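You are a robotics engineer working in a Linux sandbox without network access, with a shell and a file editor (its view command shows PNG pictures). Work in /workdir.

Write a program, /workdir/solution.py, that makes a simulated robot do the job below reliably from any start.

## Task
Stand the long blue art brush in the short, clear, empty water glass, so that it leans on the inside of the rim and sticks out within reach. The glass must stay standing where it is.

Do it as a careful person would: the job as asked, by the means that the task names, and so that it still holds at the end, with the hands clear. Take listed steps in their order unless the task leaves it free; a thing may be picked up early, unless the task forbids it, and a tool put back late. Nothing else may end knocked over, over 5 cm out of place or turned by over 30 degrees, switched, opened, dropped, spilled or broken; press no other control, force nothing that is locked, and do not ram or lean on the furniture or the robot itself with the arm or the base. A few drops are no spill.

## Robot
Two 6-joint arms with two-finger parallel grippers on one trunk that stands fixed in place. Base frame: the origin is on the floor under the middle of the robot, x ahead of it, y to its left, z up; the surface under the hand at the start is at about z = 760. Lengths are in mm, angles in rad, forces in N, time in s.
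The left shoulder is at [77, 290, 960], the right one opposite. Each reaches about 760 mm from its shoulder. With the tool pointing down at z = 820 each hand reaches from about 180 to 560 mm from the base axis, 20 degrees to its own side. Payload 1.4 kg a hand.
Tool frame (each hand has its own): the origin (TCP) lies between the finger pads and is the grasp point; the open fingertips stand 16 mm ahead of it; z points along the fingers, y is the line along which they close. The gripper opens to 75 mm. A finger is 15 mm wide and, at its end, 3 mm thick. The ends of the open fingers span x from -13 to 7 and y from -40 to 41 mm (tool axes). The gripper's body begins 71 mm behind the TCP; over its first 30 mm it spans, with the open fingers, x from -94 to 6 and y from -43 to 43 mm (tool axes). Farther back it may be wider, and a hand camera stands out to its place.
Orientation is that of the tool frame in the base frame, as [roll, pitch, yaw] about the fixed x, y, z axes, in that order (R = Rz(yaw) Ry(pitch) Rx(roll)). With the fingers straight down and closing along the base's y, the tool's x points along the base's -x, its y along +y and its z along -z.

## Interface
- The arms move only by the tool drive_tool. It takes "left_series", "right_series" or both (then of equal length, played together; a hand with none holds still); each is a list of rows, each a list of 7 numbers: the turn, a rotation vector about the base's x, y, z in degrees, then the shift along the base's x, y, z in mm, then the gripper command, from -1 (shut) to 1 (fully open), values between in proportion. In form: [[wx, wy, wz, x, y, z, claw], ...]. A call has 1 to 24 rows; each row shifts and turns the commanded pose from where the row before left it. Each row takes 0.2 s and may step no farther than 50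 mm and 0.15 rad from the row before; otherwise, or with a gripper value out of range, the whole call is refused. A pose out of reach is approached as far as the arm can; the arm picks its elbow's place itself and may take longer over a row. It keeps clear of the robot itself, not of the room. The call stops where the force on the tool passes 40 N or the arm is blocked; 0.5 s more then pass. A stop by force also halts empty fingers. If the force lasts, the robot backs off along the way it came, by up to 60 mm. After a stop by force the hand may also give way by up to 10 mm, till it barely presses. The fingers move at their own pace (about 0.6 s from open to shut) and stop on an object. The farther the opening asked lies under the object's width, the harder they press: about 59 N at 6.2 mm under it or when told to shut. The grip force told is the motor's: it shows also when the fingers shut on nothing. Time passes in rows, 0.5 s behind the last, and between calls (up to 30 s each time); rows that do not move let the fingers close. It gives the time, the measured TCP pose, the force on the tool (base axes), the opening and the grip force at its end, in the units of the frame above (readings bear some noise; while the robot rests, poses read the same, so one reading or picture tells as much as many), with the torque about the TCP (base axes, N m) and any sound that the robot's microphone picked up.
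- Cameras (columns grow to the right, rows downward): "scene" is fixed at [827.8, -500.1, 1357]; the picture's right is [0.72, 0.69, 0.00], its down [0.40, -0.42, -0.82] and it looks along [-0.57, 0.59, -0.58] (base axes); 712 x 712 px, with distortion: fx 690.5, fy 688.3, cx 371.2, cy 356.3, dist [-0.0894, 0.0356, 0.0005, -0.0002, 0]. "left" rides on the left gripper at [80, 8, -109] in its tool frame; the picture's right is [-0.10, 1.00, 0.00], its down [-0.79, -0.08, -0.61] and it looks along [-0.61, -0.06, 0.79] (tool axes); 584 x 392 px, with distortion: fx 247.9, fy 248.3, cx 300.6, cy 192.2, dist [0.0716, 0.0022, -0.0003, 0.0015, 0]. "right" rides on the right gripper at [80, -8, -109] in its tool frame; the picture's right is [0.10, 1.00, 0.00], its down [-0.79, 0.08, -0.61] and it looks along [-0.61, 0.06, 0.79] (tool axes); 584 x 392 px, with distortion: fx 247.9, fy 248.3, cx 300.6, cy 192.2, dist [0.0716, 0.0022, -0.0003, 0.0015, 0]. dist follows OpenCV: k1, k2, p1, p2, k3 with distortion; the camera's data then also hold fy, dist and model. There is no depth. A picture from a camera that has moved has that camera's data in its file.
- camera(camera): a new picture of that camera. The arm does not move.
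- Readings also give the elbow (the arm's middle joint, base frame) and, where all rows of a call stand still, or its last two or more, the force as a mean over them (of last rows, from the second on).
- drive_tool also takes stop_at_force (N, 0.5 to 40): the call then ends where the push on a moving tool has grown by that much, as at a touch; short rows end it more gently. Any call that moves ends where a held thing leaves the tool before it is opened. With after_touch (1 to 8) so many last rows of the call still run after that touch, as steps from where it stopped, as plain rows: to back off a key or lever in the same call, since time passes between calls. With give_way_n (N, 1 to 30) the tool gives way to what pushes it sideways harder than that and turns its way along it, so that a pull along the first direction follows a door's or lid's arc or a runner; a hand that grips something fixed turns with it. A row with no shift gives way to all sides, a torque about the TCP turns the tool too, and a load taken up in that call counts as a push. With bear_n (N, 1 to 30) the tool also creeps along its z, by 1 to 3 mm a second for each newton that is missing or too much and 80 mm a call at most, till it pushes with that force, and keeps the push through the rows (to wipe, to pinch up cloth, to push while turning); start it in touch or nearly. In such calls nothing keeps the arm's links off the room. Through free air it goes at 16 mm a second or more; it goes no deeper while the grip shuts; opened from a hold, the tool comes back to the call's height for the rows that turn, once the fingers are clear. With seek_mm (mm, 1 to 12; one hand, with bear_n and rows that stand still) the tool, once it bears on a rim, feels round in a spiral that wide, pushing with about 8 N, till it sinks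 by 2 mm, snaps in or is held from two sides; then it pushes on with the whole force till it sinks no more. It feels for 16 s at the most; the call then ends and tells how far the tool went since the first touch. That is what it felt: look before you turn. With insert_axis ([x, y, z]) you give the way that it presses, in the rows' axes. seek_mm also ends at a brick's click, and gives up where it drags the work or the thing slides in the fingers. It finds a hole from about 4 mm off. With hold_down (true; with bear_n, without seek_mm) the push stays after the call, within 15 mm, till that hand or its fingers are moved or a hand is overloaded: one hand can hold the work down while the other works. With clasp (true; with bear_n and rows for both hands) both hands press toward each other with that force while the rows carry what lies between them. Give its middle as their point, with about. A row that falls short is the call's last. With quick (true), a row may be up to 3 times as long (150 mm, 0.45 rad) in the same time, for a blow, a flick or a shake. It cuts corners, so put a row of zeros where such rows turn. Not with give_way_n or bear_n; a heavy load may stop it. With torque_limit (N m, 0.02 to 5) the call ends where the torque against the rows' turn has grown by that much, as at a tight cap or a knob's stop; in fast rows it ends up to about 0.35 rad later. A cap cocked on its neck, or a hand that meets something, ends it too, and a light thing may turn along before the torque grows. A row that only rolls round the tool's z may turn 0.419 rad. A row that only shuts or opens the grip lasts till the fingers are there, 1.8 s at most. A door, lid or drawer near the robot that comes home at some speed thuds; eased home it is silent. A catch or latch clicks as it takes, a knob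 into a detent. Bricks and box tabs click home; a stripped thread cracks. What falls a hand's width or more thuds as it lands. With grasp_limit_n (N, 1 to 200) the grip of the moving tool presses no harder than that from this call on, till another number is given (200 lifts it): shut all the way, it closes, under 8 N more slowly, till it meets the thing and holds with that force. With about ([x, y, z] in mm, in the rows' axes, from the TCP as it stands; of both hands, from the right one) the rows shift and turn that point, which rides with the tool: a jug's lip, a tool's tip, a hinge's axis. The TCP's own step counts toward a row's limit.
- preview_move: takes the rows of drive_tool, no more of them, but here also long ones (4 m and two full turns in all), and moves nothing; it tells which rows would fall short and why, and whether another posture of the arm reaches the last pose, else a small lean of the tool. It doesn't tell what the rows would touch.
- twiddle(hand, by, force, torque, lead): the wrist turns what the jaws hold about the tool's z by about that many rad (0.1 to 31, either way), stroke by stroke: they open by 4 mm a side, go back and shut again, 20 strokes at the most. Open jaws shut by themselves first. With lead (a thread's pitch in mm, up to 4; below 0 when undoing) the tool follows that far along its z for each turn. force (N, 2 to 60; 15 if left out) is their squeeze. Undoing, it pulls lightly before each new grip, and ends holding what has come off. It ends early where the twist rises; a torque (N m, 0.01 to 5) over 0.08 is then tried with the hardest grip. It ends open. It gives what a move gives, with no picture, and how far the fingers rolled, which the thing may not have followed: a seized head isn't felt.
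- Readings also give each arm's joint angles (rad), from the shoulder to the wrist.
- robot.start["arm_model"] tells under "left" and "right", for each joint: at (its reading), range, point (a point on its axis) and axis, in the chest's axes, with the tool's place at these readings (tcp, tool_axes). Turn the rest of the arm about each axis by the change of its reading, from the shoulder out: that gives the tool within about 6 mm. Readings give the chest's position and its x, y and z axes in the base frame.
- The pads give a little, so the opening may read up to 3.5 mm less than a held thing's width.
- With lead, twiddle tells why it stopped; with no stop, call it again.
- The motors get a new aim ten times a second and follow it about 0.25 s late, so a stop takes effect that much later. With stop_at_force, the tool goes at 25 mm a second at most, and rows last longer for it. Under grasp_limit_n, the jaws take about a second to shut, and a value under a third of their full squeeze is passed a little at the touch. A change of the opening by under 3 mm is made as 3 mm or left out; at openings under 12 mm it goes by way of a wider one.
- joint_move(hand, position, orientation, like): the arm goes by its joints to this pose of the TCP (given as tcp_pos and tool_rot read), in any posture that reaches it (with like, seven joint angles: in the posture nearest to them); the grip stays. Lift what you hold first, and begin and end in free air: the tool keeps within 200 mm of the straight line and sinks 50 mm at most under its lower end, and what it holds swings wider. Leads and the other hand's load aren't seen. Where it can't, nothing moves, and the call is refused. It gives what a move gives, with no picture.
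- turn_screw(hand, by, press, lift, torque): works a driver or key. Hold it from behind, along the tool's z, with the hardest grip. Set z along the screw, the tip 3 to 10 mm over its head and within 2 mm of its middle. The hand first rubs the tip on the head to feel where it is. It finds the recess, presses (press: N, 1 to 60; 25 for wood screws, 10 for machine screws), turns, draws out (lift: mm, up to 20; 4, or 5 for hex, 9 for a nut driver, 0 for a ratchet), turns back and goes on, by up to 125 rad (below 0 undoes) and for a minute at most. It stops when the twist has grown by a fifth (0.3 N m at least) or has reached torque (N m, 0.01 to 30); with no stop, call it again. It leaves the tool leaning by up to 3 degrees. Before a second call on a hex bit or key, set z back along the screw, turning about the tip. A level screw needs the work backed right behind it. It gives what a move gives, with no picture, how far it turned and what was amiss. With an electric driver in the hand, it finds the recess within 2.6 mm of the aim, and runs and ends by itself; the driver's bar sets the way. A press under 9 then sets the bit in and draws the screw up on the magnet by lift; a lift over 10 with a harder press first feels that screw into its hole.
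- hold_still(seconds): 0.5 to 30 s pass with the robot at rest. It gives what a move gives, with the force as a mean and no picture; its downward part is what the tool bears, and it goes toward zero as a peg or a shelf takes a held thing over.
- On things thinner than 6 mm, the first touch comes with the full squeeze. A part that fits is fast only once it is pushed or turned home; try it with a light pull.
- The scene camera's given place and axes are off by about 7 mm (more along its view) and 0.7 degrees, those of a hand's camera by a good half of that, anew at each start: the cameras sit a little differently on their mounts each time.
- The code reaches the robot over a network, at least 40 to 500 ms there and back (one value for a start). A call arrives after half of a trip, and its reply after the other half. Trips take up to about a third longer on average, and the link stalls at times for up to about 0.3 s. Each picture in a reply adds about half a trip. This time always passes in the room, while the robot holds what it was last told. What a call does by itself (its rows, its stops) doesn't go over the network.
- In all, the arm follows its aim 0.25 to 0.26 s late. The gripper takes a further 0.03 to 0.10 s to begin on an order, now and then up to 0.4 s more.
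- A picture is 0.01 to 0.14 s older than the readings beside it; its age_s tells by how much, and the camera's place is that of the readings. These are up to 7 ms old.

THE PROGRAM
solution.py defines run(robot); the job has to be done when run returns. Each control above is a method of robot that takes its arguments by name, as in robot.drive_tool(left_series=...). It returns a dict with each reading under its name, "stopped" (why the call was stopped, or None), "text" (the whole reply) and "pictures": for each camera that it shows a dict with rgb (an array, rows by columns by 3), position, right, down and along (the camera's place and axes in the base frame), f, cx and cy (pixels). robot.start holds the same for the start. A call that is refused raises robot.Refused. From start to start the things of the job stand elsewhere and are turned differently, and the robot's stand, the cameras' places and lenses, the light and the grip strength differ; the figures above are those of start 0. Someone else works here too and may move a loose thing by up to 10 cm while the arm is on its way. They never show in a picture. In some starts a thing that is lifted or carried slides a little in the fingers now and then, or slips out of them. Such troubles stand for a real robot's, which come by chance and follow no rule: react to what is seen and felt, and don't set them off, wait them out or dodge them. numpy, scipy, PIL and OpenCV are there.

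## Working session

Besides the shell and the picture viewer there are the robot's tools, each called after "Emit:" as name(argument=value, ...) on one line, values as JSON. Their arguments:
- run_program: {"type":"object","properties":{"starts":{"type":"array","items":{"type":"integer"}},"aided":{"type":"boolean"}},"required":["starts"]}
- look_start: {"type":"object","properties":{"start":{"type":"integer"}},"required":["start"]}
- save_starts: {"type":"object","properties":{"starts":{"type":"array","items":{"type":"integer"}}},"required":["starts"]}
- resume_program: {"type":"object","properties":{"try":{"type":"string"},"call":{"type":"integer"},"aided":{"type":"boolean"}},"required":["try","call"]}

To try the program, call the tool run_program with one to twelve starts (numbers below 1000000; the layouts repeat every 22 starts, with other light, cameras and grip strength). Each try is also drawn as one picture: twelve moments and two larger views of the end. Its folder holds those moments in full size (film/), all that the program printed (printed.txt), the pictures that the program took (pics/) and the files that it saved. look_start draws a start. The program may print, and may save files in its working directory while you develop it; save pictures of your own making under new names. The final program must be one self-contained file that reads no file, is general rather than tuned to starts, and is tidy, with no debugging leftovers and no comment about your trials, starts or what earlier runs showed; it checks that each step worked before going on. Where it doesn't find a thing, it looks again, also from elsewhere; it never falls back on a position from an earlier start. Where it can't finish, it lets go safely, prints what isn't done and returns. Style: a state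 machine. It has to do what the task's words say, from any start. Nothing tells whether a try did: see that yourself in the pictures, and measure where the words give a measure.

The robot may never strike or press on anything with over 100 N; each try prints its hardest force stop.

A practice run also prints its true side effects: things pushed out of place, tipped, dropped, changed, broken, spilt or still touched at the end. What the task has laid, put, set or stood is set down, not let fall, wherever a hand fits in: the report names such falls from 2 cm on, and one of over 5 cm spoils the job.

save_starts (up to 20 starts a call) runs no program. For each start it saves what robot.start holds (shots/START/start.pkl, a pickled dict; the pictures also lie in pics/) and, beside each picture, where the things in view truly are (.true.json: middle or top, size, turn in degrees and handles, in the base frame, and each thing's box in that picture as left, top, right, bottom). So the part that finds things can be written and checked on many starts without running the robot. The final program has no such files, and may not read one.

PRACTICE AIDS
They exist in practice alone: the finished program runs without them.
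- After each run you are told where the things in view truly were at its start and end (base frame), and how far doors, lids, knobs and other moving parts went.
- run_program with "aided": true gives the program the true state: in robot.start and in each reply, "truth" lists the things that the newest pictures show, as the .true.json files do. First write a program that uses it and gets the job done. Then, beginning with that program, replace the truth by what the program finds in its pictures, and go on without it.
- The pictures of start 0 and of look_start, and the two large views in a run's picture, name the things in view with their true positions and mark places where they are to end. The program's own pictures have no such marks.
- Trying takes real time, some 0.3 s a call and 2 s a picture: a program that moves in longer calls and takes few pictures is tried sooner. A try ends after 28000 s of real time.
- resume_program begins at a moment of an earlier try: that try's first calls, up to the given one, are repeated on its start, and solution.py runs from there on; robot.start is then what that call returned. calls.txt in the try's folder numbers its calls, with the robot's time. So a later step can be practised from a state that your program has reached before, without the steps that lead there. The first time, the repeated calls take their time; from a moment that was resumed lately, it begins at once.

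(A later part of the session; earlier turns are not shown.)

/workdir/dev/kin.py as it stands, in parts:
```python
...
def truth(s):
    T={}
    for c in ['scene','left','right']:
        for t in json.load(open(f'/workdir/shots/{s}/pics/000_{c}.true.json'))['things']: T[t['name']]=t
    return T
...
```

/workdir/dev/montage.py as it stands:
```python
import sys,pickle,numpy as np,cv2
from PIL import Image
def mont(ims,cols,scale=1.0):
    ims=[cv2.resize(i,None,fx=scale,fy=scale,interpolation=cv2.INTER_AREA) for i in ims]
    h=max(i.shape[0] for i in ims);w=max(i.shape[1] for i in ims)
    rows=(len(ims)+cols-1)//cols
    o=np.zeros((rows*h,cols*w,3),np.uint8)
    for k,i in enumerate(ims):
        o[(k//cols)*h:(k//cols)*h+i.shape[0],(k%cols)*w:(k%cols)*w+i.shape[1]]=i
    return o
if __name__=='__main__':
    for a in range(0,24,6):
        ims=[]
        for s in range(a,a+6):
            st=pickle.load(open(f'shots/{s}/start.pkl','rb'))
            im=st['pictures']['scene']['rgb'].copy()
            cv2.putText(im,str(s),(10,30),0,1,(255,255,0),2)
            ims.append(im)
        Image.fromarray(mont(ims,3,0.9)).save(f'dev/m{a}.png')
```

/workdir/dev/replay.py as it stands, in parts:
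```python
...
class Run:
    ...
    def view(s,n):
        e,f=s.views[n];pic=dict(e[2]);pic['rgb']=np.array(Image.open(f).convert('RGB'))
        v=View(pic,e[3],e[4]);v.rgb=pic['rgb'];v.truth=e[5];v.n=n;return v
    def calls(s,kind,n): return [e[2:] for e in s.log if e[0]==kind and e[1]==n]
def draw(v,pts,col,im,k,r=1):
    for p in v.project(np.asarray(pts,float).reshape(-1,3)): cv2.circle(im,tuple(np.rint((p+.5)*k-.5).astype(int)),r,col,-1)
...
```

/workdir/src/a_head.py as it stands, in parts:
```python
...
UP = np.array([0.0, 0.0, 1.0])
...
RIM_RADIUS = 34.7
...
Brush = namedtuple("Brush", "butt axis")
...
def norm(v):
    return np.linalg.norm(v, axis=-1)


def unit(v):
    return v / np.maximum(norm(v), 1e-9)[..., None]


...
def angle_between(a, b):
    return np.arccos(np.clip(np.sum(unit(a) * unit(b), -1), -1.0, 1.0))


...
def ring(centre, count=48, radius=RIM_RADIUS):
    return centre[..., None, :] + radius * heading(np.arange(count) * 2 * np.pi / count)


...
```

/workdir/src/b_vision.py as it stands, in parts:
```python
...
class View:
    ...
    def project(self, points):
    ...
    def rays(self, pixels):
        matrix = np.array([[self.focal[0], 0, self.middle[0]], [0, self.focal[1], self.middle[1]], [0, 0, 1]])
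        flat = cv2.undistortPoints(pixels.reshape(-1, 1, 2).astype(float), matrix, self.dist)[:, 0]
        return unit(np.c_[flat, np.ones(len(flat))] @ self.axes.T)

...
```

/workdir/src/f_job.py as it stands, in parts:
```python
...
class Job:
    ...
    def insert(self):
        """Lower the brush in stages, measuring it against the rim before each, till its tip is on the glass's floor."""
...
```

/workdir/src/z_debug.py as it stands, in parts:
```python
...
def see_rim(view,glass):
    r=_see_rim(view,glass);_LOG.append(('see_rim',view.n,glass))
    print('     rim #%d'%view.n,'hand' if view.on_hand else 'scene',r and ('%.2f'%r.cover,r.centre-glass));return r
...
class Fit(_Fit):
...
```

```bash
cd /workdir; cat src/f_job.py src/z_debug.py dev/replay.py dev/build.sh
```

```text
# ----------------------------------------------------------- state machine

def brush_spheres(brush, count=16):
    return np.c_[along(brush, np.linspace(0.0, BRUSH_LENGTH, count)), np.full(count, BRUSH_RADIUS)]


def glass_room(brush, bristles_down, glass):
    """How deep the tip is below the rim, and how much room the brush has at its tip and at the rim."""
    tip, up = lower_end(brush, bristles_down)
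    depth = RIM_Z - tip[2]
    wall = np.interp(depth, (0.0, GLASS_DEPTH), (RIM_RADIUS - 1.5, GLASS_FLOOR_RADIUS))
    crossing = tip + up * max(depth, 0.0) / max(up[2], 0.1)
    return depth, wall - 1.5 - norm((tip - glass)[:2]), RIM_RADIUS - 1.5 - BRUSH_RADIUS - norm((crossing - glass)[:2])


class Job:
    """Each state is a method that does one step, checks it and returns the next state, or None at the end."""

    MOST_STEPS = 70

    def __init__(self, robot):
        self.rig = Rig(robot)
        self.scene_eye = np.array(robot.start["pictures"]["scene"]["position"], float)
        self.brush = self.glass = self.held = None
        self.arm = self.grasp = self.insertion_turn = None
        self.picked_at = None
        self.lookouts = []
        self.trouble = "the job was not begun"

    def run(self):
        state = self.survey
        for _ in range(self.MOST_STEPS):
            print(state.__name__)
            try:
                state = state()
            except Halted as halt:
                self.trouble = f"a move was halted: {halt}"
                print(self.trouble)
                state = self.recover
            if state is None:
                return
        self.give_up()

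    # -- states

    def survey(self):
        """Find the glass and the lying brush, from ever more places."""
        rim = handle = None
        for view in self.vantages():
            if rim is None and (found := search_rim(view)):
                rim = (view, None, found)
            if handle is None and (found := search_brush(view)):
                guess, handle = found[0], (view, found[1], None)
            if rim and handle:
                sightings = [(view, handle[1], rim[2])] if rim[0] is handle[0] else [rim, handle]
                fit = Fit(sightings, guess, rim[2].centre * (1, 1, 0) + RIM_Z * UP, True, (40.0, 0.3))
                self.brush, self.glass = fit.brush, fit.glass
                return self.plan
        self.trouble = "the glass was not found" if rim is None else "the brush was not found on the table"
        return self.give_up

    def plan(self):
        plan = plan_job(self.rig.arms, self.brush, self.glass, self.scene_eye)
        if plan is None:
            self.trouble = "neither hand can take the brush where it lies and reach the glass with it"
            return self.give_up
        self.arm, self.grasp, self.insertion_turn = plan
        pose = grasp_pose(self.brush, self.grasp)
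        self.choose_lookouts(to_tool(pose, self.brush), pose)
        return self.post_lookout

    def post_lookout(self):
        """Bring the free hand to where its camera sees the rim."""
        if not self.lookouts:
            self.trouble = "the free hand has no place from which it sees the glass"
            return self.give_up
        watcher, lookout = self.rig.other(self.arm), self.lookouts[0]
        if norm(lookout.p - self.rig.aim[watcher].p) > 1.0:
            self.travel(watcher, lookout, 0.0)
        views = [self.rig.look(), self.rig.look(watcher)]
        if not self.find_glass(views[0]):
            return self.plan
        if see_rim(views[1], self.glass) is None:
            self.lookouts = [each for each in self.lookouts if norm(each.p - lookout.p) > 70.0]
            return self.post_lookout
        return self.insert if self.held else self.approach

    def approach(self):
        """Hover over the brush and check that it, and the glass, are still as planned."""
        self.travel(self.arm, hover_pose(self.arm, grasp_pose(self.brush, self.grasp)), PINCH_OPENING)
        views = [self.rig.look(self.arm), self.rig.look()]
        if not self.find_glass(views[1]):
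            return self.step_back
        return self.descend if self.find_lying_brush(views, 30.0) else self.step_back

    def descend(self):
        """Straddle the brush, with a look on the way down and another when the fingertips touch the table."""
        rig, arm = self.rig, self.arm
        rig.settle(arm, shifted(grasp_pose(self.brush, self.grasp), 22.0 * UP), tolerance=4.0)
        if not self.find_lying_brush([rig.look(arm)], 15.0):
            return self.step_back
        target = grasp_pose(self.brush, self.grasp)
        rig.settle(arm, shifted(target, 16.0 * UP), tolerance=3.0)
        self.touch_down(target)
        if not self.find_lying_brush([rig.look(arm)], 12.0):
            return self.step_back
        pinch = to_tool(rig.pose(arm), self.brush)
        tip, up = lower_end(pinch, self.grasp.bristles_down)
        if abs((tip + self.grasp.reach * up)[1]) > PINCH_OPENING / 2 - BRUSH_RADIUS:
            return self.step_back
        return self.pinch

    def pinch(self):
        """Shut the fingers and lift; the opening tells whether the brush came along."""
        rig, arm = self.rig, self.arm
        held = to_tool(rig.pose(arm), self.brush)
        rig.grip(arm, 0.0, rows=4)
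        self.picked_at = rig.pose(arm)
        axis = unit(held.axis * (1, 0, 1))
        self.held = Brush(held.butt * (1, 0, 1), axis)
        if self.holding():
            rig.follow(arm, hover_pose(arm, self.picked_at), pace=12.0)
        return self.carry if self.holding() else self.recover

    def carry(self):
        """Turn the brush upright on the way to a place over the glass."""
        rig, arm = self.rig, self.arm
        entry = insertion_pose(self.insertion_turn, self.held, self.grasp.bristles_down, self.glass, -ENTRY_HEIGHT)
        path = carry_path(arm, rig.aim[arm], hover_pose(arm, entry, 15.0), self.held, self.glass)
        if path is None:
            self.trouble = "there is no way to carry the brush to the glass"
            return self.put_back
        rig.follow(arm, path, pace=20.0)
        return self.insert if self.holding() else self.recover

    def insert(self):
        """Lower the brush in stages, measuring it against the rim before each, till its tip is on the glass's floor."""
        rig, arm, bristles_down = self.rig, self.arm, self.grasp.bristles_down
        for _ in range(12):
            if not self.holding():
                return self.recover
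            if not self.find_held_brush():
                return self.reconsider
            pose = rig.pose(arm)
            brush = to_base(pose, self.held)
            depth, tip_room, rim_room = glass_room(brush, bristles_down, self.glass)
            tip, up = lower_end(brush, bristles_down)
            lean = angle_between(up, UP)
            astray = norm((tip - self.glass - tip_offset(up, depth))[:2])
            if depth > GLASS_DEPTH - 3.0 and min(tip_room, rim_room) > -3.0:
                return self.release
            R = pose.R
            if abs(lean - LEAN) > np.radians(3.0):
                upright = turn(unit(np.cross(UP, up)) * (LEAN - lean)) @ R
                if arm.slack(insertion_pose(upright, self.held, bristles_down, self.glass, depth)) > 0.03:
                    R = upright
            if astray > (8.0 if depth < 0 else 5.0) and depth < GLASS_DEPTH - 3.0:
                stage = max(depth + 6.0, -ENTRY_HEIGHT) if depth > 0 else -ENTRY_HEIGHT
            else:
                stage = next((d for d in (35.0, GLASS_DEPTH - 14.0) if d > depth + 12.0), GLASS_DEPTH)
            target = insertion_pose(R, self.held, bristles_down, self.glass, min(stage, GLASS_DEPTH))
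            rig.settle(arm, target, pace=8.0, tolerance=2.0 if stage > 50.0 else 4.0)
        self.trouble = "the brush could not be brought to the floor of the glass"
        return self.reconsider

    def release(self):
        """Let the brush settle against the rim, and draw the hand away from it."""
        self.brush, self.held = to_base(self.rig.pose(self.arm), self.held), None
        self.rig.grip(self.arm, RELEASE_OPENING, rows=6)
        self.withdraw()
        return self.verify

    def verify(self):
        """See whether the brush stands in the glass."""
        if self.brush_stands():
            print("Done: the brush stands in the glass and leans on the rim.")
            return None
        self.trouble = "the brush was not seen standing in the glass"
        return self.survey

    def reconsider(self):
        """The brush or the glass is not seen as expected: rise, look for the glass and plan the insertion anew."""
        rig, arm = self.rig, self.arm
        depth = glass_room(to_base(rig.pose(arm), self.held), self.grasp.bristles_down, self.glass)[0]
        if depth > -ENTRY_HEIGHT:
            rig.follow(arm, insertion_pose(rig.aim[arm].R, self.held, self.grasp.bristles_down, self.glass,
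                                           -ENTRY_HEIGHT - 15.0), pace=10.0)
        return self.put_back

    def put_back(self):
        """Lay the held brush where it was taken from."""
        rig, arm = self.rig, self.arm
        path = carry_path(arm, rig.aim[arm], hover_pose(arm, self.picked_at), self.held, self.glass)
        if path is not None:
            rig.follow(arm, path, pace=20.0)
            self.touch_down(self.picked_at)
        self.held = None
        rig.grip(arm, PINCH_OPENING, rows=3)
        return self.step_back

    def step_back(self):
        """Lift the empty hand off the table and find everything anew."""
        self.rig.follow(self.arm, hover_pose(self.arm, self.rig.pose(self.arm), self.rise_needed(self.arm)))
        return self.survey

    def recover(self):
        """After a halted move or a lost brush."""
        if self.arm is None:
            return self.survey
        if self.holding():
            return self.reconsider
        self.held = None
        self.rig.grip(self.arm, PINCH_OPENING)
        return self.step_back

    def give_up(self):
        print(f"Not done: {self.trouble}.")
        return None

    # -- moves

    def rise_needed(self, arm):
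        return max(RIM_Z + 60.0 - self.rig.pose(arm).p[2], 0.0)

    def travel(self, arm, goal, opening):
        """Take an empty hand to the goal, over the glass and the things on the table."""
        path = carry_path(arm, self.rig.aim[arm], goal, None, self.glass, FULL_OPENING)
        if path is None:
            raise Halted("no free way leads there")
        self.rig.follow(arm, path, pace=30.0, opening=opening)

    def touch_down(self, target):
        """Go down to the target and on till the table stops the hand, so that it rests there lightly."""
        rig, arm = self.rig, self.arm
        rig.nudge(arm, shifted(target, -3.0 * UP), pace=5.0)
        for _ in range(8):
            height = rig.pose(arm).p[2]
            rig.follow(arm, shifted(rig.aim[arm], -5.0 * UP), pace=5.0)
            if height - rig.pose(arm).p[2] < 1.5:
                return
        raise Halted("the fingertips found no table")

    def withdraw(self):
        """Back the open fingers off the standing brush, then go where the hand is farthest from it."""
        rig, arm = self.rig, self.arm
        clear = shifted(rig.aim[arm], -30.0 * rig.aim[arm].R[:, 2])
        rig.follow(arm, clear, pace=8.0)
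        azimuth, elevation, length = grid(np.radians(np.arange(0, 360, 20)), np.radians((0, 25, 50, 75)), (60.0, 110.0))
        ways = (heading(azimuth) * np.cos(elevation)[:, None] + UP * np.sin(elevation)[:, None]) * length[:, None]
        steps = clear.p + ways[:, None] * np.array([0.15, 0.3, 0.5, 0.75, 1.0])[:, None]
        poses = Pose(steps, np.broadcast_to(clear.R, (*steps.shape, 3)))
        spheres = arm.spheres(poses, RELEASE_OPENING)
        gap = np.minimum(spheres_gap(spheres, brush_spheres(self.brush)), glass_gap(spheres, self.glass))
        gap = np.minimum(gap, spheres_gap(spheres, rig.spheres(rig.other(arm))))
        merit = np.where(arm.slack(poses).min(1) > 0.02, gap.min(1) + gap.mean(1), -np.inf)
        if np.isfinite(merit.max()):
            rig.follow(arm, shifted(clear, ways[merit.argmax()]), pace=15.0)

    def choose_lookouts(self, held, pick_pose):
        rig, arm = self.rig, self.arm
        watcher = rig.other(arm)
        sights = [(arm.spheres(pose, 9.0), points)
                  for pose, points in sight_points(self.insertion_turn, held, self.grasp.bristles_down, self.glass)]
        entry = insertion_pose(self.insertion_turn, held, self.grasp.bristles_down, self.glass, -ENTRY_HEIGHT)
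        path = carry_path(arm, hover_pose(arm, pick_pose), entry, held, self.glass)
        swept = [arm.spheres(pick(path, k), 9.0)[FINGER_SPHERES - 12:] for k in range(0, 41, 8)]
        swept += [brush_spheres(to_base(pick(path, k), held), 6) for k in range(0, 41, 4)]
        obstacles = np.concatenate([*swept, sights[1][0], rig.spheres(arm)])
        self.lookouts = plan_lookouts(watcher, rig.mount(watcher), self.glass, obstacles, sights, self.scene_eye)

    # -- looking

    def vantages(self):
        """Views of the table: first without moving, then from other places."""
        rig = self.rig
        yield rig.look()
        for arm in rig.arms:
            yield rig.look(arm)

    def holding(self):
        return self.held is not None and 2.0 < self.rig.width(self.arm) < 13.0

    def find_glass(self, view):
        """False if this view shows that the glass has moved; its new place is then noted."""
        rim = see_rim(view, self.glass) or search_rim(view)
        if rim is None or norm((rim.centre - self.glass)[:2]) < 22.0:
            return True
        self.glass = rim.centre * (1, 1, 0) + RIM_Z * UP
        return False

    def find_lying_brush(self, views, band):
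        """Refine where the brush lies as the hand reads it; False unless the hand's camera shows it within band."""
        sightings = [(view, see_brush(view, self.brush, band + 10.0 * (not view.on_hand), 50.0), None) for view in views]
        if sightings[0][1] is None:
            return False
        fit = Fit(sightings, self.brush, self.glass, True, (band / 2, 0.1))
        brush = fit.brush_as_read(0)
        moved = norm(along(brush, np.array([0.0, BRUSH_LENGTH])) - along(self.brush, np.array([0.0, BRUSH_LENGTH])))
        if fit.misfit > 8.0 or moved.max() > band + 15.0:
            return False
        self.brush = brush
        return True

    def find_standing_brush(self, guess, band):
        """Fit brush and glass to a scene picture and one from the free hand; None unless both show both."""
        views = [self.rig.look(), self.rig.look(self.rig.other(self.arm))]
        sightings = []
        for view in views:
            rim = see_rim(view, self.glass)
            offset = rim.centre - self.glass if rim else 0.0
            sightings.append((view, see_brush(view, Brush(guess.butt + offset, guess.axis), band), rim))
        if not all(handle and rim for _, handle, rim in sightings):
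            return None
        fit = Fit(sightings, guess, self.glass, False, (band / 2, band / 200.0))
        return fit if fit.misfit < 8.0 else None

    def find_held_brush(self):
        """Measure where the brush sits in the fingers and where the glass is."""
        pose = self.rig.pose(self.arm)
        fit = self.find_standing_brush(to_base(pose, self.held), 30.0)
        if fit:
            self.held, self.glass = to_tool(pose, fit.brush), fit.glass
        return fit is not None

    def brush_stands(self):
        fit = self.find_standing_brush(self.brush, 40.0)
        if fit is None:
            return False
        depth, tip_room, rim_room = glass_room(fit.brush, self.grasp.bristles_down, fit.glass)
        return depth > GLASS_DEPTH - 15.0 and tip_room > -8.0 and abs(rim_room) < 8.0


def run(robot):
    Job(robot).run()


# ---- dev hook
import pickle as _pk
np.set_printoptions(precision=1,suppress=True,linewidth=200)
_LOG=[];_TR={};_N=[0]
def _truth():
    b=_TR.get('art brush');g=_TR.get('brush water glass')
    return b,g
class _Spy:
    def __init__(s,r): s._r=r;s.start=r.start;s.Refused=r.Refused;s._note(r.start)
    def _note(s,rep):
        for t in rep.get('truth') or []: _TR[t['name']]=t
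    def __getattr__(s,n):
        f=getattr(s._r,n)
        def g(**k):
            rep=f(**k);s._note(rep);_N[0]+=1
            if n=='drive_tool':
                h='left' if 'left_series' in k else 'right'
                J=_JOB[0];arm=J.rig.arms[h=='right']
                print('   #%d %s rows %d t %.1f'%(_N[0],h,len(k[h+'_series']),rep['clock']),'p',np.array(rep[h+'_tcp_pos']),'lag',np.array(rep[h+'_tcp_pos'])-J.rig.aim[arm].p,'F',rep[h+'_wrist_force'],'w',rep[h+'_gripper_width'],rep['stopped'] or '',[l for l in rep['text'].split('\n') if 'sound' in l or 'short' in l] or '')
            return rep
        return g
_JOB=[None]
_View=View
class View(_View):
    def __init__(s,pic,sph,tcp=None):
        _View.__init__(s,pic,sph,tcp);s.n=_N[0]
        _LOG.append(('view',s.n,{k:v for k,v in pic.items() if k!='rgb'},sph,tcp,dict(_TR)))
_see_brush=see_brush
def see_brush(view,guess,*a,**k):
    r=_see_brush(view,guess,*a,**k)
    _LOG.append(('see_brush',view.n,tuple(guess),a,k))
    print('     brush #%d'%view.n,'hand' if view.on_hand else 'scene',r and (np.array(r.span),list(r.marks),int(r.strength)));return r
_see_rim=see_rim
def see_rim(view,glass):
    r=_see_rim(view,glass);_LOG.append(('see_rim',view.n,glass))
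    print('     rim #%d'%view.n,'hand' if view.on_hand else 'scene',r and ('%.2f'%r.cover,r.centre-glass));return r
_Fit=Fit
class Fit(_Fit):
    def __init__(s,*a,**k):
        _Fit.__init__(s,*a,**k)
        c=along(s.brush,112.5)
        print('     FIT mis %.1f'%s.misfit,'mid',c,'d',c-along(s.guess,112.5),'dang %.1f'%np.degrees(angle_between(s.brush.axis,s.guess.axis)),'glass',s.glass[:2],'corr',[(np.degrees(Rotation.from_matrix(R).as_rotvec()),t) for R,t in s.corrections])
        b,g=_truth()
        if not s.lying:
            bd=_JOB[0].grasp.bristles_down
            print('       room',np.array(glass_room(s.brush,bd,s.glass)),'lean %.1f az %.0f'%(np.degrees(np.arccos(abs(s.brush.axis[2]))),np.degrees(np.arctan2(s.brush.axis[1],s.brush.axis[0]))))
        if b and g:
            print('       TRUE',b['centre'],b['yaw'],b['tilt'],b['size'],b['foot_top_z'],g['centre'][:2],'rel err',(c-s.glass*(1,1,0))-(np.array(b['centre'])-np.array(g['centre'])*(1,1,0)))
_plan_job=plan_job
def plan_job(*a,**k):
    r=_plan_job(*a,**k)
    if r: print('     PLAN',r[0].side,r[1]._replace(pitch=round(np.degrees(r[1].pitch)),roll=round(np.degrees(r[1].roll))))
    return r
def run(robot):
    J=Job(_Spy(robot));_JOB[0]=J
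    try: J.run()
    finally: _pk.dump(_LOG,open('log.pkl','wb'))
import sys,glob,json,pickle;sys.path.insert(0,'/workdir/dev')
from PIL import Image
from montage import mont
exec(''.join(open(f'/workdir/src/{n}.py').read() for n in('a_head','b_vision','c_arm','d_plan','e_rig','f_job')))
np.set_printoptions(precision=1,suppress=True,linewidth=190)
class Run:
    def __init__(s,d):
        s.d=glob.glob(f'/workdir/runs/{int(d):03d}_*')[0];s.log=pickle.load(open(s.d+'/log.pkl','rb'))
        files=[f for f in sorted(glob.glob(s.d+'/pics/*.png')) if '/000_' not in f]
        s.views={e[1]:(e,f) for e,f in zip([e for e in s.log if e[0]=='view'],files)}
    def view(s,n):
        e,f=s.views[n];pic=dict(e[2]);pic['rgb']=np.array(Image.open(f).convert('RGB'))
        v=View(pic,e[3],e[4]);v.rgb=pic['rgb'];v.truth=e[5];v.n=n;return v
    def calls(s,kind,n): return [e[2:] for e in s.log if e[0]==kind and e[1]==n]
def draw(v,pts,col,im,k,r=1):
    for p in v.project(np.asarray(pts,float).reshape(-1,3)): cv2.circle(im,tuple(np.rint((p+.5)*k-.5).astype(int)),r,col,-1)
def picture(R,n,k=2,crop=None):
    v=R.view(n);im=cv2.resize(v.rgb,None,fx=k,fy=k,interpolation=cv2.INTER_CUBIC)
    for (g,) in R.calls('see_rim',n)[-1:]:
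        r=see_rim(v,g)
        if r: draw(v,v.origin+100*r.rays,(255,0,0),im,k)
    for g,a,kw in R.calls('see_brush',n)[-1:]:
        g=Brush(*g);draw(v,along(g,np.arange(0,226,15.)),(255,255,0),im,k)
        b=see_brush(v,g,*a,**kw)
        if b:
            for m in b.marks.values(): draw(v,v.origin+100*m,(0,255,0),im,k,3)
    if crop:
        c=v.project(np.array(crop,float));h=330
        im=cv2.getRectSubPix(im,(2*h,2*h),tuple(map(float,np.clip(c*k,h,v.size*k-h))))
    cv2.putText(im,str(n),(5,25),0,.8,(255,0,255),2)
    return im
if __name__=='__main__':
    R=Run(sys.argv[1]);Image.fromarray(mont([picture(R,int(n),float(sys.argv[2])) for n in sys.argv[3:]],2)).save('/workdir/dev/a.png')
#!/bin/bash
cd /workdir
cat src/a_head.py src/b_vision.py src/c_arm.py src/d_plan.py src/e_rig.py src/f_job.py > solution.py
[ "$1" = dbg ] && cat src/z_debug.py >> solution.py
python3 -c "import ast;ast.parse(open('solution.py').read())"; wc -l solution.py
```

```bash
cd /workdir; cat dev/t2.py; ls runs; ls runs/004*; head -c 9000 runs/004*/printed.txt
```

```text
import sys;sys.path.insert(0,'dev')
from replay import *
R=Run(4)
def true_brush(v):
    b=v.truth['art brush'];y,t=np.radians(b['yaw']),np.radians(b['tilt']);u=np.array([np.cos(y)*np.cos(t),np.sin(y)*np.cos(t),np.sin(t)])
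    return Brush(np.array(b['centre'])-112.5*u,u),np.r_[v.truth['brush water glass']['centre'][:2],870.]
for a,b in((20,21),(46,47),(94,95)):
    S=[]
    for n in(a,b):
        v=R.view(n);g,ar,kw=R.calls('see_brush',n)[-1];G=R.calls('see_rim',n)[-1][0]
        h=see_brush(v,Brush(*g),*ar);h.marks.pop(166.0,None)
        S.append((v,h,see_rim(v,G)))
    B,Gt=true_brush(v)
    f=Fit(S,Brush(*g),G,False,(25,.2))
    print(a,'mis',f.misfit,'tip-glass',f.brush.butt-f.glass,'true',B.butt-Gt,'axis',f.brush.axis*100,B.axis*100,[(np.degrees(Rotation.from_matrix(r).as_rotvec()),t) for r,t in f.corrections])
    for v,h,r in S:
        class F2(Fit):
            def errors(s,x):
                e=Fit.errors(s,x);e[6:8]*=100;e[8:14]*=0.1;return e
        f=F2([(v,h,r)],B,Gt,False,(.3,.003));print('   true corr',v.on_hand,'%.1f'%f.misfit,[(np.degrees(Rotation.from_matrix(r).as_rotvec()),t) for r,t in f.corrections],v.pivot,v.origin)
003_start15
004_start14
calls.txt
film
film.png
log.pkl
pics
printed.txt
solution.py
survey
     brush #1 scene (array([ -1., 164.]), [0.0, 166.0], 166)
     brush #1 scene (array([  2., 166.]), [0.0, 166.0], 165)
     FIT mis 1.5 mid [498.4 164.4 764.6] d [-3.1 11.2  0.1] dang 0.1 glass [369.9  -8.4] corr [(array([ 0.3,  0.2, -0. ]), array([ 0.2, -0.4,  7.7]))]
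       TRUE [501.0, 159.0, 765.0] 79.0 0 [225.0, 9.0, 10.0] [760.0, 770.0] [373.0, -13.0] rel err [ 0.5  0.8 -0.4]
plan
     PLAN left Grasp(bristles_down=False, reach=148.0, camera_down=True, pitch=10, roll=0)
post_lookout
   #2 right rows 9 t 4.1 p [ 350.4 -190.4  974.8] lag [-1.7  2.  -1.3] F [3.3, 2.8, 1.3] w 0.0  
     rim #3 scene ('0.98', array([ 3.4, -6.9, -4.5]))
     rim #4 hand ('0.72', array([11.9,  4.9, 21.3]))
approach
   #5 left rows 14 t 8.5 p [502.9 199.7 839.3] lag [-2.5  0.5  3.2] F [-9.7, 1.9, -0.1] w 34.4  
     rim #7 scene ('0.98', array([ 3.4, -6.9, -4.5]))
     brush #6 hand (array([ 82., 161.]), [166.0], 81)
     brush #7 scene (array([ -8., 156.]), [0.0, 166.0], 166)
     FIT mis 0.6 mid [502.2 158.8 764.4] d [ 3.8 -5.6 -0.2] dang 0.2 glass [369.9  -8.4] corr [(array([-0.1,  0.2,  1.6]), array([-0.4, -0. , -0.1])), (array([ 0.2, -0. , -0.1]), array([0. , 0.7, 1. ]))]
       TRUE [501.0, 159.0, 765.0] 79.0 0 [225.0, 9.0, 10.0] [760.0, 770.0] [373.0, -13.0] rel err [ 4.3 -4.8 -0.6]
descend
   #8 left rows 5 t 11.0 p [510.9 194.8 799.4] lag [-1.2  1.7  4.6] F [-6.3, 2.0, 0.2] w 34.4  
     brush #9 hand (array([ 76., 167.]), [166.0], 92)
     FIT mis 0.1 mid [500.7 159.7 764.5] d [-1.   0.7  0.1] dang 0.1 glass [369.9  -8.4] corr [(array([-0.1, -0.1,  0.1]), array([ 0.4, -0.3, -0.2]))]
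       TRUE [501.0, 159.0, 765.0] 79.0 0 [225.0, 9.0, 10.0] [760.0, 770.0] [373.0, -13.0] rel err [ 2.8 -3.9 -0.5]
   #10 left rows 2 t 12.3 p [512.7 192.6 794.8] lag [ 3.1 -0.3  7.3] F [0.1, 0.6, 1.6] w 34.4  
   #11 left rows 2 t 13.3 p [506.8 194.2 787. ] lag [ 1.6 -0.7  2.1] F [5.3, -0.5, -0.5] w 34.4  
   #12 left rows 2 t 14.4 p [504.5 195.1 787.2] lag [-2.2 -0.3 -2.9] F [-3.7, 0.7, 0.3] w 34.4  
   #13 left rows 4 t 15.8 p [511.  193.9 779.5] lag [ 0.5 -1.   3.4] F [3.0, -1.3, 0.6] w 34.4  
   #14 left rows 3 t 17.1 p [512.4 193.5 778.7] lag [ 1.9 -1.4  7.6] F [0.7, -0.2, 2.9] w 34.4  
     brush #15 hand (array([ 71., 167.]), [166.0], 97)
     FIT mis 0.1 mid [500.1 160.5 764.6] d [-0.1  0.5 -0.1] dang 0.3 glass [369.9  -8.4] corr [(array([-0., -0., -0.]), array([ 0.1, -0.3, -0.3]))]
       TRUE [501.0, 159.0, 765.0] 79.0 0 [225.0, 9.0, 10.0] [760.0, 770.0] [373.0, -13.0] rel err [ 2.2 -3.1 -0.4]
pinch
   #16 left rows 6 t 19.8 p [514.6 192.9 778.6] lag [ 4.1 -2.   7.5] F [-2.9, 0.9, 2.2] w 7.0  
   #17 left rows 7 t 21.9 p [511.1 194.5 829. ] lag [-3.5  1.6 -9.6] F [0.5, -0.2, -2.4] w 7.0  
carry
   #18 left rows 24 t 27.3 p [ 457.9   10.  1025.6] lag [ 49.6  15.  -27.1] F [4.2, -5.0, 1.5] w 7.0  
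   #19 left rows 5 t 29.0 p [ 408.9   -6.3 1047.9] lag [ 0.6 -1.3 -4.8] F [2.6, -2.9, 1.1] w 7.0  
insert
     rim #20 scene ('0.95', array([ 3.4, -6.9, -4.5]))
     brush #20 scene (array([  6., 136.]), [0.0, 166.0], 131)
     rim #21 hand ('0.73', array([11.9,  4.8, 21.3]))
     brush #21 hand (array([ -9., 132.]), [0.0], 143)
     FIT mis 15.7 mid [ 416.2  -14.  1007.5] d [ 7.3 -4.4 -3.3] dang 8.1 glass [367.4 -10.3] corr [(array([0.3, 0.3, 0.3]), array([-0.2,  0.4,  4.6])), (array([ 0.3,  2.2, -2.9]), array([  3.2,  18.8, -15. ]))]
       room [-28.    8.3   5.3] lean 13.3 az -9
       TRUE [416.0, -6.0, 989.0] 4.0 76 [225.0, 9.0, 10.0] [879.0, 1099.0] [373.0, -13.0] rel err [  5.8 -10.7  18.5]
reconsider
put_back
   #22 left rows 24 t 35.8 p [520.  156.5 878. ] lag [  5.4 -36.4  39.4] F [-1.4, 1.0, 1.5] w 7.0  
   #23 left rows 5 t 37.4 p [514.  193.6 841.4] lag [-0.6  0.7  2.8] F [-6.4, 1.5, -1.2] w 7.0  
   #24 left rows 15 t 41.1 p [516.8 190.  784.9] lag [ 1.6 -2.2 12.1] F [-1.6, 0.5, 2.4] w 7.0  
   #25 left rows 3 t 42.3 p [517.5 190.6 779.9] lag [ 2.3 -1.6 12.1] F [-2.3, 1.4, 3.2] w 6.8  
   #26 left rows 3 t 43.6 p [517.5 189.8 778.1] lag [ 2.3 -2.4 15.3] F [-1.2, 1.0, 4.6] w 6.8  
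   #27 left rows 3 t 44.8 p [517.6 189.8 777.6] lag [ 2.4 -2.4 19.8] F [-0.8, 1.2, 7.9] w 6.8  
   #28 left rows 5 t 47.1 p [517.5 190.1 780. ] lag [ 2.3 -2.1 22.2] F [-1.6, 0.7, -0.3] w 33.8  
step_back
   #29 left rows 8 t 49.4 p [516.2 190.7 928.4] lag [-1.3  0.6 -1.6] F [3.0, -1.2, 0.8] w 33.8  
survey
     brush #30 scene (array([ -1., 164.]), [0.0, 166.0], 166)
     brush #30 scene (array([  1., 166.]), [0.0, 166.0], 166)
     FIT mis 1.5 mid [506.4 158.  764.6] d [-3.1  9.3  0.1] dang 0.2 glass [370.   -9.3] corr [(array([ 0.2,  0.2, -0. ]), array([ 0.2, -0.3,  7.7]))]
       TRUE [510.0, 154.0, 765.0] 78.0 18 [225.0, 9.0, 10.0] [759.0, 771.0] [373.0, -13.0] rel err [-0.7  0.3 -0.4]
plan
     PLAN left Grasp(bristles_down=False, reach=148.0, camera_down=True, pitch=10, roll=0)
post_lookout
     rim #31 scene ('0.97', array([ 2.6, -5.2, -3.3]))
     rim #32 hand ('0.70', array([ 9.7,  6.2, 21.3]))
approach
   #33 left rows 5 t 53.6 p [515.1 191.2 843.7] lag [ 1.3 -1.5  7.5] F [-1.5, 0.9, 1.6] w 33.8  
     rim #35 scene ('0.97', array([ 5.4, -5.9, -4.4]))
     brush #34 hand (array([ 82., 163.]), [166.0], 83)
     brush #35 scene (array([ -7., 158.]), [0.0, 166.0], 166)
     FIT mis 0.5 mid [510.5 153.2 764.4] d [ 4.2 -4.7 -0.2] dang 0.1 glass [370.   -9.3] corr [(array([-0.2,  0.3,  1.4]), array([-0.7, -0.3, -0.4])), (array([ 0.1, -0. , -0.1]), array([0.2, 0.9, 0.7]))]
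       TRUE [510.0, 154.0, 765.0] 78.0 18 [225.0, 9.0, 10.0] [759.0, 771.0] [373.0, -13.0] rel err [ 3.5 -4.4 -0.6]
descend
   #36 left rows 5 t 56.1 p [517.6 189.7 796.2] lag [-0.1 -0.3  5.4] F [-4.0, 1.7, 1.4] w 33.8  
     brush #37 hand (array([ 75., 167.]), [166.0], 93)
     FIT mis 0.2 mid [509.1 155.  764.5] d [-1.6  1.  -0.1] dang 0.3 glass [370.   -9.3] corr [(array([-0.1, -0.1,  0.1]), array([ 0.7, -0.5, -0.2]))]
       TRUE [510.0, 154.0, 765.0] 78.0 18 [225.0, 9.0, 10.0] [759.0, 771.0] [373.0, -13.0] rel err [ 2.1 -2.7 -0.5]
   #38 left rows 2 t 57.5 p [519.3 189.2 792.7] lag [ 2.4 -1.1  5.8] F [0.5, -0.9, 0.7] w 33.8  
   #39 left rows 5 t 59.1 p [518.7 189.3 778.6] lag [ 4.3 -1.9 11.1] F [1.4, -0.2, 4.9] w 33.8  
   #40 left rows 3 t 60.4 p [518.8 189.6 778.2] lag [ 4.4 -1.6 15.7] F [1.9, 0.0, 6.4] w 33.6  
     brush #41 hand (array([ 71., 166.]), [166.0], 96)
     FIT mis 0.0 mid [508.2 155.7 764.5] d [-0.1  0.1 -0.2] dang 0.1 glass [370.   -9.3] corr [(array([-0., -0., -0.]), array([ 0.1, -0.1, -0.1]))]
       TRUE [510.0, 154.0, 765.0] 78.0 18 [225.0, 9.0, 10.0] [759.0, 771.0] [373.0, -13.0] rel err [ 1.1 -2.  -0.5]
pinch
   #42 left rows 6 t 62.7 p [524.6 188.2 777.8] lag [10.2 -3.  15.3] F [2.2, 0.1, 5.9] w 6.8  
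   #43 left rows 8 t 65.0 p [521.3 189.4 829.4] lag [-3.3  1.2 -8.4] F [7.1, -2.4, -2.0] w 6.8  
carry
   #44 left rows 24 t 70.5 p [ 459.5    7.  1027.1] lag [ 50.8  12.9 -26.3] F [5.1, -4.8, 2.0] w 6.8  
   #45 left rows 5 t 72.1 p [ 410.5   -7.4 1051. ] lag [ 1.8 -1.5 -2.4] F [3.3, -3.7, 0.5] w 6.8  
insert
     rim #46 scene ('0.94', array([ 2.6, -5.2, -3.3]))
     brush #46 scene (array([  4., 131.]), [0.0], 129)
     rim #47 hand ('0.72', array([ 5.9, -4.8, 26.2]))
     brush #47 hand (array([-16., 124.]), [0.0], 141)
     FIT mis 15.7 mid [ 415.1   -9.7 1012.6] d [ 4.9  0.9 -0.6] dang 1.8 glass [368.5 -12.2] corr [(array([0.3, 0.2, 0.3]), array([-0.7, -1.4,  3.9])), (array([-0.3,  1.1, -1.9]), array([  2.6,  12.2, -11.5]))]
       room [-38.4  24.4  21.4] lean 22.1 az -5
       TRUE [412.0, -5.0, 992.0] -4.0 67 [225.0, 9.0, 10.0] [887.0, 1098.0] [373.0, -13.0] rel err [ 7.6 -5.5 20.6]
reconsider
put_back
   #48 left rows 24 t 78.9 p [528.4 149.8 866.4] lag [  3.8 -38.4  28.6] F [-2.6, -0.2, 0.7] w 6.8  
   #49 left rows 5 t 80.6 p [524.5 188.5 842.3] lag [-0.1  0.3  4.5] F [-0.8, -1.7, 0.9] w 6.8  
   #50 left rows 15 t 84.2 p [526.4 187.1 778.3] lag [ 1.7 -0.8  8. ] F [-6.1, 1.0, 3.8] w 6.8  
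   #51 left rows 3 t 85.5 p [526.6 187.1 778.2] lag [ 1.9 -0.8 12.9] F [-1.5, 1.2, 2.5] w 6.8  
   #52 left rows 5 t 88.0 p [520.1 188.3 779.5] lag [-4.6  0.4 14.2] F [1.7, 0.0, 1.9] w 33.6  
step_back
   #53 left rows 8 t 90.2 p [522.4 187.4 936.2] lag [ 2.3 -0.9  6.2] F [-8.5, 2.7, -2.1] w 33.6  
survey
     brush #54 scene (array([  0., 164.]), [0.0, 166.0], 166)
     FIT mis 1.5 mid [514.5 152.9 764.6] d [-3.2  8.5  0.1] dang 0.1 glass [370.1  -8.8] corr [(array([ 0.3,  0.2, -0. ]), array([ 0.2, -0.4,  7.7]))]
       TRUE [518.0, 149.0, 765.0] 78.0 18 [225.0, 9.0, 10.0] [759.0, 771.0] [373.0, -13.0] rel err [-0.5 -0.3 -0.4]
plan
     PLAN left Grasp(bristles_down=False, reach=148.0, camera_down=True, pitch=10, roll=0)
post_lookout
     rim #55 scene ('0.98', array([ 3.4, -6.9, -4.5]))
     rim #56 hand ('0.72', array([ 5.9, -4.8, 26.3]))
approach
   #57 left rows 5 t 94.2 p [523.9 187.7 843.6] lag [1.6 0.2 7.5] F [3.3, -0.6, 1.8] w 33.6  
     rim #59 scene ('0.98', array([ 3.4, -6.9, -4.5]))
     brush #58 hand (array([ 84., 164.]), [166.0], 81)
     brush
```

```bash
cd /workdir; cat > dev/t3.py <<'E'
import sys;sys.path.insert(0,'dev')
from replay import *
R=Run(4)
v=R.view(21);G=R.calls('see_rim',21)[-1][0]
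r=see_rim(v,G)
print(v.origin,v.axes,v.axes.T@v.axes,v.focal,v.middle,v.dist,v.pivot)
Gt=np.r_[v.truth['brush water glass']['centre'][:2],870.]
print(v.truth['brush water glass'])
px=v.project(v.origin+100*r.rays)
k=5
im=cv2.resize(v.rgb,None,fx=k,fy=k,interpolation=cv2.INTER_CUBIC)
draw(v,v.origin+100*r.rays,(255,0,0),im,k,2)
draw(v,ring(Gt),(0,255,0),im,k,2)
draw(v,ring(Gt-110*UP),(0,255,255),im,k,2)
c=px.mean(0)*k
im=im[max(0,int(c[1]-500)):int(c[1]+500),max(0,int(c[0]-500)):int(c[0]+500)]
Image.fromarray(im).save('dev/a.png')
# free fit of a circle in 3D with free tilt
def res(x):
    n=unit(np.r_[x[3:5],1]);c=x[:3]
    t=((c-v.origin)@n)/(r.rays@n);P=v.origin+r.rays*t[:,None]
    return norm(P-c)-RIM_RADIUS
s=least_squares(res,np.r_[r.centre,0,0]);print(s.x,np.degrees(s.x[3:]),np.abs(s.fun).max(),norm(s.x[:3]-v.origin),norm(Gt-v.origin))
print(np.degrees(angle_between(s.x[:3]-v.origin,Gt-v.origin)))
E
python3 dev/t3.py
```

```text
[ 232.8 -244.5 1014.7] [[-0.5  0.2  0.9]
 [ 0.9  0.3  0.4]
 [-0.2  0.9 -0.3]] [[ 1.  0. -0.]
 [ 0.  1. -0.]
 [-0. -0.  1.]] [247.9 248.3] [300.6 192.2] [ 0.1  0.  -0.   0.   0. ] [ 350.7 -191.4  974.1]
{'name': 'brush water glass', 'centre': [373.0, -13.0, 815.0], 'size': [72.0, 70.0, 110.0], 'yaw': -125.0, 'tilt': 0, 'foot_top_z': [760.0, 870.0]}
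[378.7  -7.7 894.8  -0.1  -0.1] [-3.  -3.6] 0.7367918071530184 302.9090021389097 306.8979960833893
4.82024580658012
```

View /workdir/dev/a.png

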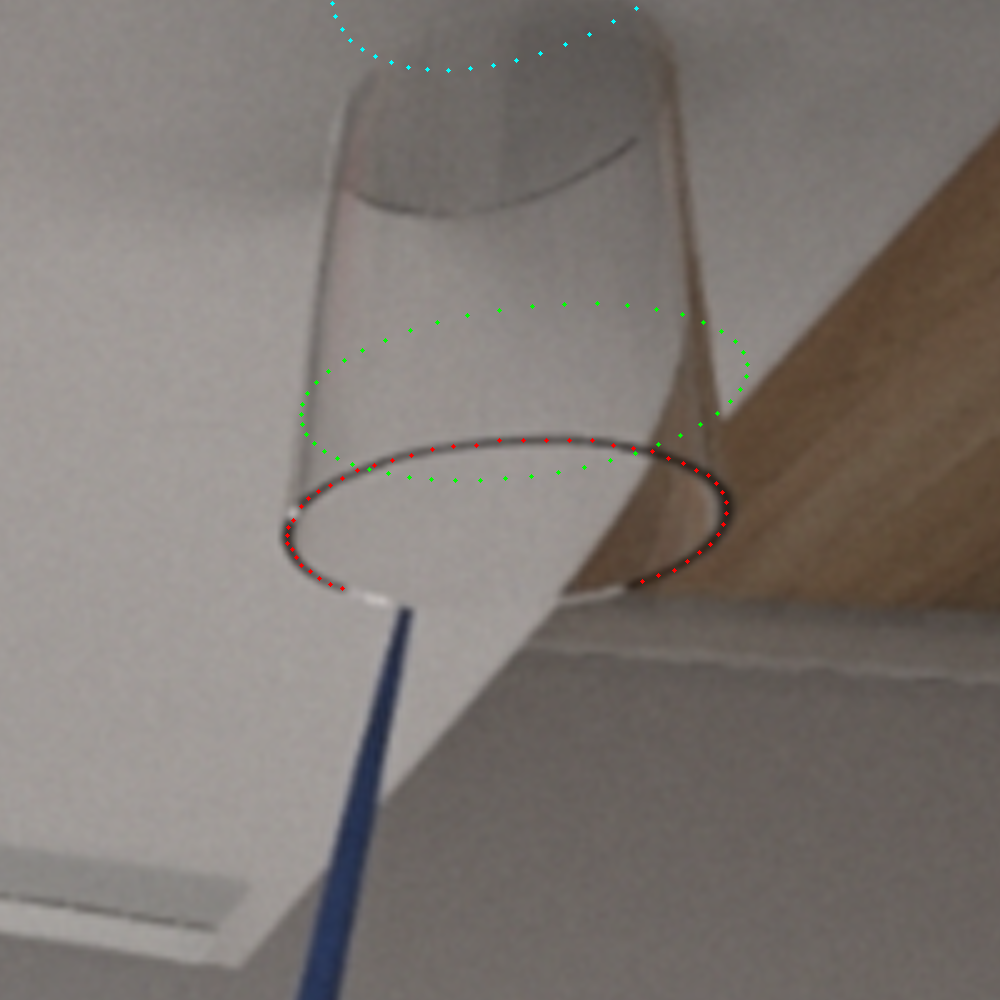

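```bash
cd /workdir; cat >> dev/t3.py <<'E'
g,ar,kw=R.calls('see_brush',21)[-1]
f=Fit([(v,None,r)],Brush(*g),Gt,False,(25,.2))
print(f.misfit,[(np.degrees(Rotation.from_matrix(r_).as_rotvec()),t) for r_,t in f.corrections],f.glass)
s=least_squares(f.errors,np.zeros(14),loss='soft_l1',f_scale=2.0,max_nfev=60);print(s.status,s.nfev,s.fun,s.x)
s=least_squares(f.errors,np.zeros(14));print(s.status,s.nfev,s.fun,s.x)
E
python3 dev/t3.py | tail -12
```

```text
 [ 0.9  0.3  0.4]
 [-0.2  0.9 -0.3]] [[ 1.  0. -0.]
 [ 0.  1. -0.]
 [-0. -0.  1.]] [247.9 248.3] [300.6 192.2] [ 0.1  0.  -0.   0.   0. ] [ 350.7 -191.4  974.1]
{'name': 'brush water glass', 'centre': [373.0, -13.0, 815.0], 'size': [72.0, 70.0, 110.0], 'yaw': -125.0, 'tilt': 0, 'foot_top_z': [760.0, 870.0]}
[378.7  -7.7 894.8  -0.1  -0.1] [-3.  -3.6] 0.7367918071530184 302.9090021389097 306.8979960833893
4.82024580658012
15.701328057879694 [(array([-0.8, -0.7, -3. ]), array([  5.5,  18.1, -14.6]))] [375.9 -18.1 870. ]
0 60 [  0.    0.    0.    0.    0.    0.    0.1  -0.2  -0.3  -0.3  -1.2   1.1   3.6  -2.9  14.8  15.4  15.7  14.7  14.1  13.8  12.9  12.1  11.4  10.4   9.3   8.1   6.8   5.4   4.    2.6   1.3
  -0.2  -1.8  -3.9  -5.5  -7.2  -9.4 -10.2 -10.7 -10.5 -10.2  -9.9 -10.7 -10.2  -8.6  -7.   -5.2  -3.5  -1.5   0.4   1.9   3.4   4.9   7.3   8.5   9.6  10.7  11.4  12.5  13.4  14. ] [  0.    0.    0.    0.    0.    0.    2.9  -5.1  -1.5  -1.2  -5.3   5.5  18.1 -14.6]
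2 49 [  0.    0.    0.    0.    0.    0.   -4.7  -7.5   5.5 -13.1  -1.2   0.9   1.5 -11.9   0.1   0.1   0.1   0.    0.    0.    0.    0.    0.    0.    0.    0.    0.    0.    0.    0.    0.
   0.    0.    0.    0.    0.    0.    0.    0.    0.    0.    0.    0.    0.    0.    0.    0.    0.    0.    0.    0.    0.    0.    0.1   0.1   0.1   0.1   0.1   0.1   0.1   0.1] [   0.     0.     0.     0.     0.     0.  -118.3 -187.2   24.7  -59.1   -5.5    4.7    7.5  -59.4]
```

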